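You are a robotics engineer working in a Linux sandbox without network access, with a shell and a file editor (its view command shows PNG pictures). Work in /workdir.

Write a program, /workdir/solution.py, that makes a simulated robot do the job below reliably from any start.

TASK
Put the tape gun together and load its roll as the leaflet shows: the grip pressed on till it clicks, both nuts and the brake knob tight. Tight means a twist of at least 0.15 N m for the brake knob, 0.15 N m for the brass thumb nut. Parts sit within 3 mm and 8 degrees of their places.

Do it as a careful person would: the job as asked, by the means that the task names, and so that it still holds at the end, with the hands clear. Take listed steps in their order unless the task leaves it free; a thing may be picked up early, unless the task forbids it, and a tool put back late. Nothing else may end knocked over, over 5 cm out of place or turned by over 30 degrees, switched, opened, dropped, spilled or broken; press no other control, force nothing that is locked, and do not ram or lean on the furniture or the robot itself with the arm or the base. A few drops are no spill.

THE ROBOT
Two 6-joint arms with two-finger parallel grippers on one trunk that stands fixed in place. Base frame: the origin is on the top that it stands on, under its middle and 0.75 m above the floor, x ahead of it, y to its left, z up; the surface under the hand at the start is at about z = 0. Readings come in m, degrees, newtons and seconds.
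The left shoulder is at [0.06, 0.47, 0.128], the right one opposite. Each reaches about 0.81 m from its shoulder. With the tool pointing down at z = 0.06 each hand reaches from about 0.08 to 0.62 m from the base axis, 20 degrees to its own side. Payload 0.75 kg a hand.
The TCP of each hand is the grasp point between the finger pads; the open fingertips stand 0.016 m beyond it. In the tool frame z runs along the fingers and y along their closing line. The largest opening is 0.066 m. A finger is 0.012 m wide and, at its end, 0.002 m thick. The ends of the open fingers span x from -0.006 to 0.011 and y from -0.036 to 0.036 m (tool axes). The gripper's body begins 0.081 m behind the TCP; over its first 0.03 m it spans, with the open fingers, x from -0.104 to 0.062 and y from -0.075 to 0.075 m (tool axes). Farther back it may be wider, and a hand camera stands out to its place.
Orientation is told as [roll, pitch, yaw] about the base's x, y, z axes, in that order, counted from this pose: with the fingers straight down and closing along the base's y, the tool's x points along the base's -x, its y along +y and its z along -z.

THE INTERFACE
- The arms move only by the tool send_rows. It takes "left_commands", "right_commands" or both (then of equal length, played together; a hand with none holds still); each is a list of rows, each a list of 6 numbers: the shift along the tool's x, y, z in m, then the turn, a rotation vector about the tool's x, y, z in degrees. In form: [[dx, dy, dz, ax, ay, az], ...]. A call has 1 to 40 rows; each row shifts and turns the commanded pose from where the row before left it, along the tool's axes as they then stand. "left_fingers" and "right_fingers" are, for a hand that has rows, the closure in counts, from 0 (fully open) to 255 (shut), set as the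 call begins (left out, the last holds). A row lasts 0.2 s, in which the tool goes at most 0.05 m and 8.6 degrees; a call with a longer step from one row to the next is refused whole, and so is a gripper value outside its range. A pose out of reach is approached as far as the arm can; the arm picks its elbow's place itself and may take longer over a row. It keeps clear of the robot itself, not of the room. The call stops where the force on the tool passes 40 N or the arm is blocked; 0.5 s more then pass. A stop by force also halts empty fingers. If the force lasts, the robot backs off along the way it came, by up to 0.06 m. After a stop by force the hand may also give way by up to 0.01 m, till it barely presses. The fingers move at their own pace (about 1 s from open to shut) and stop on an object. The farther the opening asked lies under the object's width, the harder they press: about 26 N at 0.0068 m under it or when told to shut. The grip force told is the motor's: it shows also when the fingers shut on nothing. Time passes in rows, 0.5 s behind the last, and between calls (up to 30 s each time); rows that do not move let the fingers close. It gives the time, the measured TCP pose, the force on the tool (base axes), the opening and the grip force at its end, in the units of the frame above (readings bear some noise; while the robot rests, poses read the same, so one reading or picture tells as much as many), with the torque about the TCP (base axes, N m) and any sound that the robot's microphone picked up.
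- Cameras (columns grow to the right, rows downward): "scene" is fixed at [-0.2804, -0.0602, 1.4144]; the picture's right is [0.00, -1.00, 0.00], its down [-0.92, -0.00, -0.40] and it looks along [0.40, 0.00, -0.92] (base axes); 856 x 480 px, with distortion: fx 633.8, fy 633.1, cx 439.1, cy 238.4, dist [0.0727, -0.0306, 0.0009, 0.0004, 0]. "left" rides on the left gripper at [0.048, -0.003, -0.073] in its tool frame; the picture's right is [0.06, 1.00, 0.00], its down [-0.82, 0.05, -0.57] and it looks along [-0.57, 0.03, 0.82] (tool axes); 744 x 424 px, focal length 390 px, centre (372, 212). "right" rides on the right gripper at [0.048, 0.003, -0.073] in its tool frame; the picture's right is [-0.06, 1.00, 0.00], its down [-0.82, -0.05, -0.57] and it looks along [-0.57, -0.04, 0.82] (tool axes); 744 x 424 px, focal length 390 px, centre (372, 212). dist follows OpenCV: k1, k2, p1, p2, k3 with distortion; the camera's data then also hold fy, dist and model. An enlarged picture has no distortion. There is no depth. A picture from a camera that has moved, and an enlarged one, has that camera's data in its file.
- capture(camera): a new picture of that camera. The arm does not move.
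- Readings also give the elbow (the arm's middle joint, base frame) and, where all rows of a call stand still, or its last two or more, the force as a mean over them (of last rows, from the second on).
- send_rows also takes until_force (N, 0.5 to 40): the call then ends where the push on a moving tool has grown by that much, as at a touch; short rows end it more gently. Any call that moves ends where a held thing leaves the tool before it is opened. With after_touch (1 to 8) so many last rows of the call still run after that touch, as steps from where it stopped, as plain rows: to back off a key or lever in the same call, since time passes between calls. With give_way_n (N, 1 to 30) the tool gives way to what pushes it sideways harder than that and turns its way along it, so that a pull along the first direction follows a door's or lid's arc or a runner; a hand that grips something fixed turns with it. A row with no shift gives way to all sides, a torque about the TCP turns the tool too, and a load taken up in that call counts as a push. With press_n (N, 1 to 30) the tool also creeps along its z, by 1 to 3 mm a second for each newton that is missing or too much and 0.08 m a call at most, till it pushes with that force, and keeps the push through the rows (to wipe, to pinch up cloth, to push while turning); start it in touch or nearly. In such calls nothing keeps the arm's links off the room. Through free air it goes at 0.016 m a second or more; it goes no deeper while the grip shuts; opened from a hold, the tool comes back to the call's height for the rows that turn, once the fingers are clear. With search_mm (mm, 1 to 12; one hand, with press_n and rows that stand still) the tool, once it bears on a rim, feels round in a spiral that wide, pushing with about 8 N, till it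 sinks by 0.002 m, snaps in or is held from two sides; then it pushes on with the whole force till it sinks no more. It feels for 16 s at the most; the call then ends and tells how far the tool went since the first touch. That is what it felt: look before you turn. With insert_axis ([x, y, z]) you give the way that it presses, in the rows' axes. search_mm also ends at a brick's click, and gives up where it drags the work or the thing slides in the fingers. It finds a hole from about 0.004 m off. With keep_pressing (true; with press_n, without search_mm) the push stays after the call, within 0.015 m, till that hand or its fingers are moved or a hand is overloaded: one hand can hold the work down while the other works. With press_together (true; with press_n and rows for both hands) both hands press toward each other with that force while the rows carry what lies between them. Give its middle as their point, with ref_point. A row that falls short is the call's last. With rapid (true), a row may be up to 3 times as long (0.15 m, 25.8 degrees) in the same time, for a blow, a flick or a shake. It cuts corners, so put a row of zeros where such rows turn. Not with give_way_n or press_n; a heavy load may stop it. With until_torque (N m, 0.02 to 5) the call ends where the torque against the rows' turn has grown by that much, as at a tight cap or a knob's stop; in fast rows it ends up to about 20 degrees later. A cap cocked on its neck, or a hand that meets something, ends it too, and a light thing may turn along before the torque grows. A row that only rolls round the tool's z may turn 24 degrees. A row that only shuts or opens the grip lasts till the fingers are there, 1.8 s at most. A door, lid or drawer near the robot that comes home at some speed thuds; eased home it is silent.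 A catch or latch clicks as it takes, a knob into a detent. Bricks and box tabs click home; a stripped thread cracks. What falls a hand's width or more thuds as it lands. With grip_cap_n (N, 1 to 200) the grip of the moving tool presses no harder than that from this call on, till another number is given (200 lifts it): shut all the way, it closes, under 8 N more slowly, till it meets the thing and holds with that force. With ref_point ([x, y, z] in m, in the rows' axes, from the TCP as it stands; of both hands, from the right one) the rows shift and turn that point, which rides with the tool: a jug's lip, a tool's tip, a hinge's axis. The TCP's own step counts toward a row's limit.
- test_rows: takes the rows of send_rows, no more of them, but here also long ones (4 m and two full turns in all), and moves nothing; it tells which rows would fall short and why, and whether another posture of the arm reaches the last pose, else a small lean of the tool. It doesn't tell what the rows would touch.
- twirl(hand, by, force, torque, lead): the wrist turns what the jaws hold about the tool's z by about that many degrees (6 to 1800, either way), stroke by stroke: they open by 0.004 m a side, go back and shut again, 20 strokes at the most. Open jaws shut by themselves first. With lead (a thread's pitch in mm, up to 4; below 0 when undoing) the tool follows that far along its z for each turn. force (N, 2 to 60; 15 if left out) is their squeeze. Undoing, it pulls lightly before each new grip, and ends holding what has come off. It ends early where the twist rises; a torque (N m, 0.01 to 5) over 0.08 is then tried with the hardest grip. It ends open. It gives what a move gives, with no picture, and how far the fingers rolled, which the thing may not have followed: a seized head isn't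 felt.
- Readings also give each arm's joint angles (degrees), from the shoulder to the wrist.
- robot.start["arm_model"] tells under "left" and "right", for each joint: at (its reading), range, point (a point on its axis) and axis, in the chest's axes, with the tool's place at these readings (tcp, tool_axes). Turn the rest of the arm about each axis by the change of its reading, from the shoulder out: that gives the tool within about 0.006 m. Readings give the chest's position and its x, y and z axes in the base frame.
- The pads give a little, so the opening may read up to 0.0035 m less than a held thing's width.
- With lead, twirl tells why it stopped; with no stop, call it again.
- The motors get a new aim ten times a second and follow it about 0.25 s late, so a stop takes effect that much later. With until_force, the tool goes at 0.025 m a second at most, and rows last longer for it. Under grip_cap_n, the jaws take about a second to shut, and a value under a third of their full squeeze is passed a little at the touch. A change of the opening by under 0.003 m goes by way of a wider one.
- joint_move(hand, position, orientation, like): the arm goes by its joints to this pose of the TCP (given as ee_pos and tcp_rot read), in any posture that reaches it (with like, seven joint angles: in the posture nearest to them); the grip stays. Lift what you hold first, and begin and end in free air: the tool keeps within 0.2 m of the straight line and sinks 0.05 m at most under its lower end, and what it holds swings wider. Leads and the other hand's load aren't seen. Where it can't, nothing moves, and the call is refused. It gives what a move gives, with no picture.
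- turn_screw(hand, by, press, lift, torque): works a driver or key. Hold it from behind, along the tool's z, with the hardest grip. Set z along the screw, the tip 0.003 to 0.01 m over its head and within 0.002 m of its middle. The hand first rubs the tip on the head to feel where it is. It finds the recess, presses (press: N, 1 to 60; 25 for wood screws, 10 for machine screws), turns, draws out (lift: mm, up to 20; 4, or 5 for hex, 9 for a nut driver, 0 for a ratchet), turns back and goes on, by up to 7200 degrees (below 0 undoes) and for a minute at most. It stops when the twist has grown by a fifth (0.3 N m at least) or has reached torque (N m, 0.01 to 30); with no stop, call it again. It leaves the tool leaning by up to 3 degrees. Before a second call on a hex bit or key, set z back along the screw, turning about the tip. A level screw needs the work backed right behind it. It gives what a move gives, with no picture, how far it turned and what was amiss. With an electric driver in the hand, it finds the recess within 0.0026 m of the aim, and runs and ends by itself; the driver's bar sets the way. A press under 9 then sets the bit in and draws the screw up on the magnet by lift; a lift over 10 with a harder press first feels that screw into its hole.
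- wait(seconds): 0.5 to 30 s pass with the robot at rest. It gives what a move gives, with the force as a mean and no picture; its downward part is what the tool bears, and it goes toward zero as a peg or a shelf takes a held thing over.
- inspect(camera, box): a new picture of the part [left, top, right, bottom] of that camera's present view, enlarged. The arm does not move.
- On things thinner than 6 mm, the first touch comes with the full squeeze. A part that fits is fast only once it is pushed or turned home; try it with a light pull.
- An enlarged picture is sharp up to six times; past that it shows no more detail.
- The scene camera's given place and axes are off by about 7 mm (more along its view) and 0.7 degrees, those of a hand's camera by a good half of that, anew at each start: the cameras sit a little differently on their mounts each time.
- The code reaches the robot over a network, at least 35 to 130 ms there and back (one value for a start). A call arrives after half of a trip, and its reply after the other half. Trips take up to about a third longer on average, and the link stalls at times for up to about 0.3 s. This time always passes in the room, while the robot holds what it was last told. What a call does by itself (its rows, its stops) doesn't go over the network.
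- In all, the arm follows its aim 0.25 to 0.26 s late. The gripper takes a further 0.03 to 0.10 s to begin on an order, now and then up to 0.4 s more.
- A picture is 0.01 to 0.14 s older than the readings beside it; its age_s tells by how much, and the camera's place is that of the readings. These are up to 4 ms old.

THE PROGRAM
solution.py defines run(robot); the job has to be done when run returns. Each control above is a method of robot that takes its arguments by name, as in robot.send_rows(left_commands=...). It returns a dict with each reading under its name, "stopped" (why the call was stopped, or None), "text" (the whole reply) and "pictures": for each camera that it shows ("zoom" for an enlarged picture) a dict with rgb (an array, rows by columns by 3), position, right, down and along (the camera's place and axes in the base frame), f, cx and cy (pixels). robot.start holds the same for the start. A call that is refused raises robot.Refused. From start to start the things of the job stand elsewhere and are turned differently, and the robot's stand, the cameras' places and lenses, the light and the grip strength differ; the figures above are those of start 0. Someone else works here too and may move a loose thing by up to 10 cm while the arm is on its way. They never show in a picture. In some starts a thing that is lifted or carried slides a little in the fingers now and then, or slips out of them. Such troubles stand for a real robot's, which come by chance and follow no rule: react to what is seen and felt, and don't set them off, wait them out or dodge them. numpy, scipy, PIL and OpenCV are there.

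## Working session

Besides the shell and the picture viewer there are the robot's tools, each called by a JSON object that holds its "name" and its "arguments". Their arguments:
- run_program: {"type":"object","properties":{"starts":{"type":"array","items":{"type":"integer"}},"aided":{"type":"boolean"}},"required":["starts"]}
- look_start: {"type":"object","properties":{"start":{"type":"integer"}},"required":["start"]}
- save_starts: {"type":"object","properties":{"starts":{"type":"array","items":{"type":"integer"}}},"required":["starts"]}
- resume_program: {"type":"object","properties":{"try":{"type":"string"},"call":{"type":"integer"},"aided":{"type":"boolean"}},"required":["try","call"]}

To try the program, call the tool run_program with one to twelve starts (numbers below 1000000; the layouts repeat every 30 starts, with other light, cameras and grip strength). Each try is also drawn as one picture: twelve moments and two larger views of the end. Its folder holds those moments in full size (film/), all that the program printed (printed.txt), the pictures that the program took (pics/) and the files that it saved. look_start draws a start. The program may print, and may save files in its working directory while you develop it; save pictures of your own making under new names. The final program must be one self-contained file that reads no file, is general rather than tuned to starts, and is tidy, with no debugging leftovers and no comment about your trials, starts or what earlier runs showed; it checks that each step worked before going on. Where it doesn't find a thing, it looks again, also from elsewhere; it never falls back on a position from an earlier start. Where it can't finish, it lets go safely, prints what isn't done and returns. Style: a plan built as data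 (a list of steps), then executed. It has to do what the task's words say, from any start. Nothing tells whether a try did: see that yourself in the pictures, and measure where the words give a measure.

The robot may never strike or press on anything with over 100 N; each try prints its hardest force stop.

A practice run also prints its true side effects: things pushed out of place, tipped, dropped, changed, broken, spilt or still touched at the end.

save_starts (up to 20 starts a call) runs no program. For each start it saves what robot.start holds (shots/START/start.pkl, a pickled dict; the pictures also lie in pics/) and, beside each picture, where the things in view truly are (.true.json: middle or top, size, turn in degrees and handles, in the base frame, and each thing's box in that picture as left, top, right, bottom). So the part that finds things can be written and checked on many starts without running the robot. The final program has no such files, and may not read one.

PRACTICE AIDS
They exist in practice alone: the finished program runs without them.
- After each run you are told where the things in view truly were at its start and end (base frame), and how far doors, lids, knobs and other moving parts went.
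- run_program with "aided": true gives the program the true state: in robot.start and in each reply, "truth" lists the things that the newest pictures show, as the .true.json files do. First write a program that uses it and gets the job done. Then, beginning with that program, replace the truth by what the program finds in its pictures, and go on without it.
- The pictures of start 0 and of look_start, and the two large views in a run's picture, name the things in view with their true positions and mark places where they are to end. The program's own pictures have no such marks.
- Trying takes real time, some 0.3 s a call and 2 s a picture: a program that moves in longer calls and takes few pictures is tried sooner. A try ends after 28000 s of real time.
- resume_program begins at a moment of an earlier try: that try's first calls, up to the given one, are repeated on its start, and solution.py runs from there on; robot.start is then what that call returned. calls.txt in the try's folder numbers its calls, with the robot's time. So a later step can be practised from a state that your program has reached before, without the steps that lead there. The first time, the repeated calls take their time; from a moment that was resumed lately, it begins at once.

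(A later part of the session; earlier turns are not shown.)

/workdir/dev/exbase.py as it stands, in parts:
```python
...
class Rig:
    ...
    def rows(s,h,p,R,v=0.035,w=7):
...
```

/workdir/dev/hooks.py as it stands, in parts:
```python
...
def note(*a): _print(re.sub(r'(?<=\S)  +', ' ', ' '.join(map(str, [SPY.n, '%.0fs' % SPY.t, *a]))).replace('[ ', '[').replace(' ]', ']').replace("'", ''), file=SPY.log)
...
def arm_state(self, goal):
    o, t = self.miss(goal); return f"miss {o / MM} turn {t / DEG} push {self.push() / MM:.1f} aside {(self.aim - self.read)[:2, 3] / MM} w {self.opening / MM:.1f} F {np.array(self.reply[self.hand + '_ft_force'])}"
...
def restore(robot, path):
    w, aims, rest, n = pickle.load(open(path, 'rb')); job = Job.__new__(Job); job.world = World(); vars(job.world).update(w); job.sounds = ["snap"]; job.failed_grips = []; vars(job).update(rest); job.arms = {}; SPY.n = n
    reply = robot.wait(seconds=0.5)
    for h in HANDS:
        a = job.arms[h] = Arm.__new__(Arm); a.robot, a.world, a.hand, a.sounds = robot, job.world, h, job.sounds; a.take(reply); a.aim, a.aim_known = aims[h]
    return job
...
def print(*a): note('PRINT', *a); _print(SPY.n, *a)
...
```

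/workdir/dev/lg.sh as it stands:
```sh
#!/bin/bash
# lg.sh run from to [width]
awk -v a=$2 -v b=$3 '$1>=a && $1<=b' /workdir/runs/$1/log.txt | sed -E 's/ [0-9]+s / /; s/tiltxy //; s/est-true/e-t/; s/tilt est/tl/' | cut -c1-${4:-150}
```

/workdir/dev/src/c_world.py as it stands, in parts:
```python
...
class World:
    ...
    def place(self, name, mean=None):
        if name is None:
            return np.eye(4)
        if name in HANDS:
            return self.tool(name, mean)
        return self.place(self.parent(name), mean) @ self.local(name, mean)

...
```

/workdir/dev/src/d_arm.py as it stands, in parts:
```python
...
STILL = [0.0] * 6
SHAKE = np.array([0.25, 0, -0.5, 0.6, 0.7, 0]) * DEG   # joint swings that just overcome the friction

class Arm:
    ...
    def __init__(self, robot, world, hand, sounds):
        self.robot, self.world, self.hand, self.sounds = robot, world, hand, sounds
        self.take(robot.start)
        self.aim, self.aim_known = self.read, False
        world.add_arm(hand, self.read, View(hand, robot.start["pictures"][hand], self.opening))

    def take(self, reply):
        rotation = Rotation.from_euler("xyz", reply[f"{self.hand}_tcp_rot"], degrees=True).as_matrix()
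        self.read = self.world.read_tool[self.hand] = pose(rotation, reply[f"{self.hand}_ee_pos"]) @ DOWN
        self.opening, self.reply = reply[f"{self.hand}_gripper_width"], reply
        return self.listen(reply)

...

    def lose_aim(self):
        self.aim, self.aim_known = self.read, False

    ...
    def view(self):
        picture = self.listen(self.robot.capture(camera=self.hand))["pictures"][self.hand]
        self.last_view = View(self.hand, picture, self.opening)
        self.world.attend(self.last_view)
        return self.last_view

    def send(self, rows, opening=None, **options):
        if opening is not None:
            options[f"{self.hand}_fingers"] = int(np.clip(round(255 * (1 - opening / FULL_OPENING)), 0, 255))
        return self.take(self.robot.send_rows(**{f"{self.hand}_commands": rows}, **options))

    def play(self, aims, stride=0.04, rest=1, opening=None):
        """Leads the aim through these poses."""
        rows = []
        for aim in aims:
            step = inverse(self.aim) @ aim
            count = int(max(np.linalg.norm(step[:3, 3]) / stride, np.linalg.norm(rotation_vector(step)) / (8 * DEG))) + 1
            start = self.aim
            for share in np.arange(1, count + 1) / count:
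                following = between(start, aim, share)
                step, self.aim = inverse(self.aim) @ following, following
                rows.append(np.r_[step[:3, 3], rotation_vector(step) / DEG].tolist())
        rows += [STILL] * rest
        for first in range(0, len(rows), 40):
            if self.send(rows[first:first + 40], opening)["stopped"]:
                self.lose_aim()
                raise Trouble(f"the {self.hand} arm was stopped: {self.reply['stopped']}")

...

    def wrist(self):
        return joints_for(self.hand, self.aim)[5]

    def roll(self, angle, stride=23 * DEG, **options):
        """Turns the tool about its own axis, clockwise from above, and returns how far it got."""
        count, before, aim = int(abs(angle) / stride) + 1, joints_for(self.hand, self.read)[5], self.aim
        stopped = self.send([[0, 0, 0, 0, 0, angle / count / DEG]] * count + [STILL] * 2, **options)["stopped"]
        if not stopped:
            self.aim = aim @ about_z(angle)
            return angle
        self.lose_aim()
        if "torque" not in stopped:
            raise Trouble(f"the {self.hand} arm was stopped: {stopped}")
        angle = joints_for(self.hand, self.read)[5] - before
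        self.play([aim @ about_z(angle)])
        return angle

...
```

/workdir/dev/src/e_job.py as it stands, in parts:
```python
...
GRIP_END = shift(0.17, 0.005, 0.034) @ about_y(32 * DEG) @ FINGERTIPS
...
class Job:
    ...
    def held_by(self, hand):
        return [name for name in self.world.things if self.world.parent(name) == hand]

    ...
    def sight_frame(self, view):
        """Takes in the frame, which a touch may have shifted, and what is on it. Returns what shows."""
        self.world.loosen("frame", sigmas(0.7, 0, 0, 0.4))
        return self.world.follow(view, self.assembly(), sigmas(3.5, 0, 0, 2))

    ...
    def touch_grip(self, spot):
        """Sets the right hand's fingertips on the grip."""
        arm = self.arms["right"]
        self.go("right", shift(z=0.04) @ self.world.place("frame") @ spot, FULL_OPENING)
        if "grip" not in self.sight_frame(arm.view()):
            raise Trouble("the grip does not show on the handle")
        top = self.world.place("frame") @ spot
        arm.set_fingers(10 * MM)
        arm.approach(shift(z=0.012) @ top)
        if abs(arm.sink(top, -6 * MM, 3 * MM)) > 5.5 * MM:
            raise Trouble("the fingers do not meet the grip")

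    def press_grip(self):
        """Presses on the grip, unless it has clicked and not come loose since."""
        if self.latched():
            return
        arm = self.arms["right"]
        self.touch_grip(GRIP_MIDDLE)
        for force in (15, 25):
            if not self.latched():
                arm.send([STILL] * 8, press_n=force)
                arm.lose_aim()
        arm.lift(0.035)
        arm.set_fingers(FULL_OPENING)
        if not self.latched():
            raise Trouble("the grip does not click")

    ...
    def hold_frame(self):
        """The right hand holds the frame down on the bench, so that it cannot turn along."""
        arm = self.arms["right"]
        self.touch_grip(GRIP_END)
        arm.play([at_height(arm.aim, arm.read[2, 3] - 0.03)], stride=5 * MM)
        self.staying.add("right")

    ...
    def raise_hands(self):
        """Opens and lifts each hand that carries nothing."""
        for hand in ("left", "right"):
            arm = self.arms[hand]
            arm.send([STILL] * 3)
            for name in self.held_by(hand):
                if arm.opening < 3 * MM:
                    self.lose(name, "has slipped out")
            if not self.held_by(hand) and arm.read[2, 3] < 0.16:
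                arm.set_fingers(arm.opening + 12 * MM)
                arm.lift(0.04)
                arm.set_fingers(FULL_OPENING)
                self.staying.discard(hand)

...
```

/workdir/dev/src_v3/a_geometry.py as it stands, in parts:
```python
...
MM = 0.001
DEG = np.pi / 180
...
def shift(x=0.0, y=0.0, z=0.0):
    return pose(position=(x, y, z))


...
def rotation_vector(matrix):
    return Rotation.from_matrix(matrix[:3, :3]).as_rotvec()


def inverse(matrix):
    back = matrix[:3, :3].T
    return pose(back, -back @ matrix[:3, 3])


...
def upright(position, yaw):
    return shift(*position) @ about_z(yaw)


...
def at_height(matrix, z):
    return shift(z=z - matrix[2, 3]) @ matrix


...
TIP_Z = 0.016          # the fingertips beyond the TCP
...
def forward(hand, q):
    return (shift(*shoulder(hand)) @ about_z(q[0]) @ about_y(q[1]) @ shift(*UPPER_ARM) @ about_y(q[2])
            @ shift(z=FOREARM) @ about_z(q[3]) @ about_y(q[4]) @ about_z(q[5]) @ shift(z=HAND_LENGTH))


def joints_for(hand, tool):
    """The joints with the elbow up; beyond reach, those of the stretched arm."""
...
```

```bash
cd /workdir && ls runs | tail -3 && grep -E "HOLD|SNUG|roll |frame in None|PRINT|!" runs/021_start24/log.txt | sed -E 's/ [0-9]+s / /; s/\[-?0\. -?0\.[0-9]?\] //; s/tiltxy //' | cut -c1-140 | head -70
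```

```text
020_start40
020_start41
021_start24
440 frame in None [365.3 90.2 -0.] yaw -98.8 est-true [1.9 0.6 -0.] tilt est 0.0 true 0 yaw -99.0
448 HOLD miss [-6.3 -7.5 -0.7] turn [-3.2 2.1 0.4] push 29.4 aside [-6.4 -7.2] w 10.0 F [-7.1 -8.8 27.1]
450 frame in None [363.7 98.9 -0.] yaw -95.7 est-true [1.9 1. -0.] tilt est 0.0 true 0 yaw -96.0
458 frame in None [363.9 99.6 -0.] yaw -95.5 est-true [2.1 1.7 -0.] tilt est 0.0 true 0 yaw -96.0
459 roll -89 of -89 wrist -135 twist 0.00 F [-1.1 3.1 0.1] w 37.0
461 roll 285 of 285 wrist 150 twist 0.06 F [-0.9 -0.5 3.7] w 22.2
463 frame in None [364.3 100.3 -0.] yaw -95.3 est-true [2.6 1.4 -0.] tilt est 0.0 true 0 yaw -96.0
464 roll -285 of -285 wrist -135 twist -0.03 F [0.3 0.7 1.4] w 37.2
466 roll 285 of 285 wrist 150 twist 0.03 F [-1.1 2.2 3.3] w 22.8
468 frame in None [364.4 100.7 -0.] yaw -95.2 est-true [2.6 1.7 -0.] tilt est 0.0 true 0 yaw -96.0
469 roll -285 of -285 wrist -135 twist -0.01 F [-0.7 0.1 -0.3] w 36.9
471 roll 285 of 285 wrist 150 twist 0.07 F [-1.4 2.4 1.9] w 22.2
473 frame in None [364.8 101.1 -0.] yaw -95.1 est-true [3. 2.1 -0.] tilt est 0.0 true 0 yaw -96.0
474 roll -285 of -285 wrist -135 twist -0.01 F [-0.1 0.2 0.8] w 37.2
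476 roll 285 of 285 wrist 150 twist 0.03 F [-0.4 -1.9 1.1] w 22.8
478 frame in None [364.6 101.5 -0.] yaw -95.0 est-true [2.9 2.6 -0.] tilt est 0.0 true 0 yaw -96.0
479 roll -285 of -285 wrist -135 twist -0.02 F [-0.7 1.2 0.] w 36.9
481 roll 285 of 285 wrist 150 twist 0.03 F [-0.4 0.5 -0.6] w 22.2
483 frame in None [364.9 101.8 -0.] yaw -95.0 est-true [2.1 1.8 -0.] tilt est 0.0 true 0 yaw -96.0
484 roll -285 of -285 wrist -135 twist 0.01 F [-0.3 1.5 -0.1] w 37.2
486 roll 285 of 285 wrist 150 twist 0.08 F [-0.7 0.8 -0.3] w 22.8
488 frame in None [365. 102. -0.] yaw -95.0 est-true [2.2 2.1 -0.] tilt est 0.0 true 0 yaw -96.0
489 roll -285 of -285 wrist -135 twist -0.03 F [-1.2 2.4 -0.8] w 36.9
495 roll 284 of 284 wrist 150 twist 0.02 F [1.4 -2.9 -1.6] w 22.4
497 frame in None [365.9 102.4 -0.] yaw -95.4 est-true [3.2 2.5 -0.] tilt est 0.0 true 0 yaw -96.0
498 roll -285 of -285 wrist -135 twist -0.01 F [-1. 0.6 -1.7] w 37.4
505 ! send_rows stopped in row 14 (left hand): the torque grew by the amount asked; the commanded pose is now the measured one []
506 roll 110 of 285 wrist -25 twist -0.07 F [2.7 -5.8 -2.] w 22.2
508 frame in None [365.3 102.9 -0.] yaw -95.3 est-true [2.5 1.9 -0.] tilt est 0.0 true 0 yaw -96.0
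509 roll -15 of -15 wrist -40 twist -0.03 F [0.3 -0.1 -1.7] w 37.2
515 roll 3 of 3 wrist -37 twist 0.11 F [1.2 -2.2 6.] w 22.8
516 roll 3 of 3 wrist -34 twist 0.15 F [-0.5 -0.6 4.2] w 22.8
517 roll 3 of 3 wrist -31 twist 0.14 F [-0.7 -0.2 5.3] w 22.8
518 roll 3 of 3 wrist -28 twist 0.16 F [-0.5 -0.1 5.2] w 22.8
519 roll 3 of 3 wrist -25 twist 0.16 F [-0.8 1.3 4.5] w 22.8
520 roll 3 of 3 wrist -22 twist 0.09 F [-2.2 2.4 3.6] w 22.7
521 roll 3 of 3 wrist -19 twist 0.07 F [-0.8 2.7 3.] w 22.4
521 SNUG first nut net 0.12 friction 0.04
523 frame in None [365.3 102.8 -0.] yaw -95.3 est-true [2.5 1.9 -0.] tilt est 0.0 true 0 yaw -96.0
524 roll -21 of -21 wrist -40 twist 0.02 F [0.4 0.4 0.7] w 37.4
526 roll 3 of 3 wrist -37 twist 0.26 F [-0.6 0.1 5.5] w 22.4
527 roll 3 of 3 wrist -34 twist 0.29 F [-0.9 0.1 5.4] w 22.4
527 SNUG first nut net 0.25 friction 0.04
536 frame in None [365.3 102.6 -0.] yaw -96.1 est-true [2.4 2.7 -0.] tilt est 0.0 true 0 yaw -97.0
536 PRINT done, t 818 first nut twist 0.12 first nut twist 0.25
```

```bash
cd /workdir && cat > /tmp/a.py <<'E'
exec(open('/workdir/dev/chk.py').read())
F0=upright((.3637,.0989,0),-95.7*DEG); T=F0@GRIP_END; q=joints_for('right',T); print(q/DEG)
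def jac(h,q):
    T=forward(h,q); J=np.zeros((6,6))
    for k in range(6):
        U=forward(h,q+1e-5*np.eye(6)[k]); J[:3,k]=(U-T)[:3,3]/1e-5; J[3:,k]=rotation_vector(U@inverse(T))/1e-5
    return J
J=jac('right',q); F=np.array([-7.1,-8.8,27.1]); d=np.r_[np.array([6.4,7.2,29.4])*MM]
tip=T[:3,2]*TIP_Z; tau=J.T@np.r_[F,np.cross(tip,F)]; print('tau',tau)
for K in ([43,265,227,10.4,37.1,10.4],[100,265,227,25,37,10]):
    dq=tau/K; print('pred',(J@dq)[:3]/MM,(J@dq)[3:]/DEG, 'dq',dq/DEG)
print('obs dq',np.linalg.solve(J,np.r_[d,np.array([3.2,-2.1,-.4])*DEG])/DEG)
E
python3 /tmp/a.py; dev/lg.sh 021_start24 441 449 150
```

```text
[ 45.27  19.26 106.66  36.85  33.81 113.58]
tau [  0.25 -12.12  -4.95   1.     0.68  -0.  ]
pred [-1.2  17.49 33.48] [ 5.54  1.28 -2.38] dq [ 0.33 -2.62 -1.25  5.49  1.05 -0.  ]
pred [ 2.09 11.45 30.45] [ 3.71 -0.56 -0.69] dq [ 0.14 -2.62 -1.25  2.28  1.05 -0.  ]
obs dq [-0.17 -2.85 -0.78  1.17  0.06 -0.5 ]
441 fingers 10.0 -> 10.0 0.2
442 approach miss [0. -0.6 -2.1] turn [-0.1 -0.2 0.1] push -0.3 aside [0.5 -0.3] w 10.0 F [-0.4 0.3 1.9]
447 sink miss [-0.7 -0.4 -1.3] turn [-0.3 -0. 0.3] push 2.0 aside [-0.8 -0.1] w 10.0 F [-0.7 -2.1 6.6]
448 HOLD miss [-6.3 -7.5 -0.7] turn [-3.2 2.1 0.4] push 29.4 aside [-6.4 -7.2] w 10.0 F [-7.1 -8.8 27.1]
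449 travel left [283.4 27.2 133.6] yaw -20 floor 108 miss [2. -2.3 4.]
```

```bash
cd /workdir && cat > /tmp/e.py <<'E'
import sys; sys.path.insert(0,'/workdir/dev'); from sub import *
sub('src/d_arm.py',
 ("SHAKE = np.array","STIFFNESS = np.array([60, 250, 280, 25, 50, 10])       # of the joints, in N m for a radian\nSHAKE = np.array"),
 ('''    def wrist(self):''','''    def bear_down(self, force):
        """Presses so much harder on what the fingertips touch: straight down, so that it is not pushed aside."""
        joints = joints_for(self.hand, self.aim)
        heights = [(forward(self.hand, joints + step) @ shift(z=TIP_Z))[2, 3] for step in 1e-4 * np.eye(7, 6)]
        levers = (np.array(heights[:6]) - heights[6]) / 1e-4
        self.play([forward(self.hand, joints - force * levers / STIFFNESS)], stride=5 * MM)

    def wrist(self):'''))
sub('src/e_job.py',('''        arm = self.arms["right"]
        self.touch_grip(GRIP_END)
        arm.play([at_height(arm.aim, arm.read[2, 3] - 0.03)], stride=5 * MM)
''','''        self.touch_grip(GRIP_END)
        self.arms["right"].bear_down(12)
'''))
E
python3 /tmp/e.py; cat > dev/x/t2.py <<'E'
def custom(job):
    job.hold_frame(); a = job.arms['right']
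    for k in range(2):
        a.bear_down(5); note('MORE', arm_state(a, job.world.place('frame') @ GRIP_END))
    job.sight_frame(a.view())
    job.raise_hands(); job.sight_frame(a.view())
E
python3 dev/build.py dev 'RESUME="/workdir/runs/017_start24/state_10.pkl"' dev/x/t2.py
```

```text
1748 lines
```

{"name": "resume_program", "arguments": {"try": "017_start24", "call": 437, "aided": true}}

```text
start 24: the program ran to its end; ended at 665 s after 21 calls; force stops 0; side effects: none; picture: runs/022_start24/film.png
truly, at the start (base frame, m): tape gun frame middle [0.297, 0.02, 0.048], turned -100.0 degrees; green brake washer middle [0.325, 0.208, 0.018], turned -93.0 degrees; orange roll hub middle [0.201, 0.224, 0.035], turned -93.0 degrees; brown tape roll middle [0.318, 0.334, 0.032], turned -93.0 degrees; white retaining disc middle [0.201, 0.354, 0.013], turned -93.0 degrees; brake spring middle [0.2, -0.336, 0.014], turned -91.0 degrees; black press roller middle [0.375, -0.189, 0.034], turned -91.0 degrees; white guide roller middle [0.374, -0.244, 0.034], turned -91.0 degrees; yellow tape wiper middle [0.365, -0.333, 0.034], turned -91.0 degrees; blue side bar middle [0.301, -0.208, 0.019], turned -91.0 degrees; brake knob middle [0.199, -0.283, 0.016], turned -91.0 degrees; brass thumb nut middle [0.203, -0.176, 0.015], turned -91.0 degrees; brass thumb nut middle [0.202, -0.226, 0.015], turned -91.0 degrees; red grip shell middle [0.259, -0.314, 0.016], turned -91.0 degrees; roller board middle [0.286, -0.262, 0.011], turned -91.0 degrees; gashed adapter box lid middle [0.586, 0.049, 0.048], turned to -0.0 degrees (shut 0.0, open 170.0)
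truly, at the end (base frame, m): tape gun frame middle [0.297, 0.013, 0.048], turned -107.0 degrees; green brake washer middle [0.325, 0.208, 0.018], turned -93.0 degrees; orange roll hub middle [0.201, 0.224, 0.035], turned -93.0 degrees; brown tape roll middle [0.318, 0.334, 0.032], turned -93.0 degrees; white retaining disc middle [0.201, 0.354, 0.013], turned -93.0 degrees; brake spring middle [0.198, -0.336, 0.014], turned -91.0 degrees; black press roller middle [0.253, 0.064, 0.03], turned -34.0 degrees; white guide roller middle [0.28, 0.02, 0.03], turned -24.0 degrees; yellow tape wiper middle [0.267, 0.118, 0.03], turned -107.0 degrees; blue side bar middle [0.265, 0.066, 0.06], turned -107.0 degrees; brake knob middle [0.197, -0.283, 0.016], turned -91.0 degrees; brass thumb nut middle [0.202, -0.176, 0.015], turned -91.0 degrees; brass thumb nut middle [0.28, 0.02, 0.075], turned -168.0 degrees; red grip shell middle [0.337, -0.06, 0.024], turned -107.0 degrees; roller board middle [0.285, -0.263, 0.011], turned -91.0 degrees; reel board middle [0.264, 0.286, 0.012], turned -93.0 degrees
truly, parts that move: gashed adapter box lid turns from 0 (shut) to 170 (open) degrees: -0 at the start, -0 to -0 on the way, -0 at the end; free end of the packing tape roll turns from -10 (shut) to 178 (open) degrees: 0 at the start, 0 to 0 on the way, 0 at the end
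```

```bash
cd /workdir && grep -E "HOLD|MORE|sink|frame in None|PRINT|!|Trace" runs/022_start24/log.txt | sed -E 's/ [0-9]+s / /; s/tiltxy //' | cut -c1-140
```

```text
440 frame in None [365.3 90.2 -0.] [0. -0.] yaw -98.8 est-true [1.9 0.6 -0.] tilt est 0.0 true 0 yaw -99.0
448 sink miss [-1.9 -1.2 -1.3] turn [-0.6 0.2 0.3] push 4.8 aside [-2.7 -1.1] w 10.0 F [-1.8 -3.2 9.9]
449 HOLD miss [-1.8 -1.1 -1.1] turn [-0.5 0.5 0.1] push 21.1 aside [-8.9 -9.] w 10.0 F [2.4 4.7 20.7]
450 MORE miss [-1.7 -1.1 -1.] turn [-0.3 0.6 -0.] push 27.5 aside [-11.4 -12.3] w 10.0 F [4.1 6.9 26.7]
451 MORE miss [-1.6 -1. -0.9] turn [-0.2 0.8 -0.4] push 33.7 aside [-13.8 -15.6] w 10.0 F [6.3 9.2 33.8]
452 frame in None [364.9 90.7 -0.] [0. -0.] yaw -98.6 est-true [1.6 1.1 -0.] tilt est 0.0 true 0 yaw -99.0
458 frame in None [375.5 86.8 -0.] [0. -0.] yaw -105.9 est-true [4.3 16. -0.] tilt est 0.0 true 0 yaw -107.0
```

```bash
cd /workdir && cat > /tmp/a.py <<'E'
exec(open('/workdir/dev/chk.py').read())
T=upright((.3637,.0989,0),-98.7*DEG)@GRIP_END; q=joints_for('right',T)
h=[(forward('right',q+s)@shift(z=TIP_Z))[2,3] for s in 1e-4*np.eye(7,6)]; lev=(np.array(h[:6])-h[6])/1e-4
for K in ([60,250,280,25,50,10],[60,250,400,80,150,10],[60,250,450,150,300,10],[60,250,600,1e4,1e4,10],[60,250,350,1e4,1e4,10]):
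    d=(forward('right',q-12*lev/K)-T)[:3,3]/MM; print(K,d,np.hypot(*d[:2])/-d[2])
E
python3 /tmp/a.py
```

```text
[60, 250, 280, 25, 50, 10] [ -6.42  -8.11 -17.3 ] 0.5979479232590126
[60, 250, 400, 80, 150, 10] [ -4.38  -5.01 -14.78] 0.45011464039551663
[60, 250, 450, 150, 300, 10] [ -3.83  -4.29 -14.16] 0.4059225431302318
[60, 250, 600, 10000.0, 10000.0, 10] [ -3.03  -3.25 -13.17] 0.33715484518599437
[60, 250, 350, 10000.0, 10000.0, 10] [ -4.2   -4.51 -14.68] 0.41956940483750604
```

```bash
cd /workdir && cat > /tmp/e.py <<'E'
import sys; sys.path.insert(0,'/workdir/dev'); from sub import *
sub('src/d_arm.py',
 ("STIFFNESS = np.array([60, 250, 280, 25, 50, 10])       # of the joints, in N m for a radian\n","GIVE = np.array([0, 4, 2.5, 0, 0, 0]) * 1e-3           # how the joints yield to a light push, in radians for a N m\n"),
 ('''        self.play([forward(self.hand, joints - force * levers / STIFFNESS)], stride=5 * MM)
''','''        self.unpressed = self.aim
        self.play([forward(self.hand, joints - force * levers * GIVE)], stride=5 * MM)

    def ease_off(self):
        """Takes back that push, if any, and reads the arm at rest."""
        aim, self.unpressed = self.aim if self.unpressed is None else self.unpressed, None
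        self.play([aim], stride=5 * MM, rest=2)
'''),
 ('''        self.aim, self.aim_known = self.read, False
        world.add_arm''','''        self.lose_aim()
        world.add_arm'''),
 ('''    def lose_aim(self):
        self.aim, self.aim_known = self.read, False''','''    def lose_aim(self):
        self.aim, self.aim_known, self.unpressed = self.read, False, None'''))
sub('src/e_job.py',('''            arm.send([STILL] * 3)
            for name in self.held_by(hand):''','''            try:
                arm.ease_off()
            except Trouble:
                pass
            for name in self.held_by(hand):'''))
E
python3 /tmp/e.py; sed -i 's/a.aim, a.aim_known = aims\[h\]/a.aim, a.aim_known = aims[h]; a.unpressed = None/' dev/hooks.py; grep -n "def raise_hands" -A20 dev/src/e_job.py
```

```text
592:    def raise_hands(self):
593-        """Opens and lifts each hand that carries nothing."""
594-        for hand in ("left", "right"):
595-            arm = self.arms[hand]
596-            try:
597-                arm.ease_off()
598-            except Trouble:
599-                pass
600-            for name in self.held_by(hand):
601-                if arm.opening < 3 * MM:
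602-                    self.lose(name, "has slipped out")
603-            if not self.held_by(hand) and arm.read[2, 3] < 0.16:
604-                arm.set_fingers(arm.opening + 12 * MM)
605-                arm.lift(0.04)
606-                arm.set_fingers(FULL_OPENING)
607-                self.staying.discard(hand)
608-
609-    def unload(self):
610-        for hand in HANDS:
611-            for name in self.held_by(hand):
612-                self.set_down(hand, name, self.spare_places(name))
```

```bash
cd /workdir && cat > /tmp/e.py <<'E'
import sys; sys.path.insert(0,'/workdir/dev'); from sub import *
sub('src/d_arm.py',
 ('''        return self.take(self.robot.send_rows(**{f"{self.hand}_commands": rows}, **options))
''','''        stopped = self.take(self.robot.send_rows(**{f"{self.hand}_commands": rows}, **options))["stopped"]
        if stopped or "press_n" in options:
            self.lose_aim()
        return stopped
'''),
 ('''            if self.send(rows[first:first + 40], opening)["stopped"]:
                self.lose_aim()
''','''            if self.send(rows[first:first + 40], opening):
'''),
 ('''+ [STILL] * 2, **options)["stopped"]''','''+ [STILL] * 2, **options)'''),
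 ('''            return angle
        self.lose_aim()
''','''            return angle
'''),
 ('''        """Takes back that push, if any, and reads the arm at rest."""
        aim, self.unpressed = self.aim if self.unpressed is None else self.unpressed, None
        self.play([aim], stride=5 * MM, rest=2)
''','''        """Takes back that push, if any, and reads the arm at rest."""
        if self.unpressed is not None:
            self.play([self.unpressed], stride=5 * MM)
            self.unpressed = None
        self.send([STILL] * 2)
'''))
sub('src/e_job.py',('''            try:
                arm.ease_off()
            except Trouble:
                pass
''','''            arm.ease_off()
'''),('''                arm.send([STILL] * 8, press_n=force)
                arm.lose_aim()
''','''                arm.send([STILL] * 8, press_n=force)
'''))
E
python3 /tmp/e.py; grep -n "\.send(" dev/src/*.py | cut -c1-170; grep -n "def floor" -A4 dev/src/e_job.py | head; python3 dev/build.py dev
```

```text
dev/src/d_arm.py:63:            if self.send(rows[first:first + 40], opening):
dev/src/d_arm.py:67:        self.send([STILL], opening)
dev/src/d_arm.py:160:        self.send([STILL] * 2)
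dev/src/d_arm.py:168:        stopped = self.send([[0, 0, 0, 0, 0, angle / count / DEG]] * count + [STILL] * 2, **options)
dev/src/e_job.py:479:                arm.send([STILL] * 8, press_n=force)
103:    def floor(self, hand, goal, start=None):
104-        """The least height of the tool at which it and its load pass over what stands on the way."""
105-        tool = self.arms[hand].tool()
106-        start = (tool if start is None else start)[:2, 3]
107-        own = np.vstack([moved(tool, finger_points(FULL_OPENING)), *map(self.outline, self.held_by(hand))]) - tool[:3, 3]
1750 lines
```

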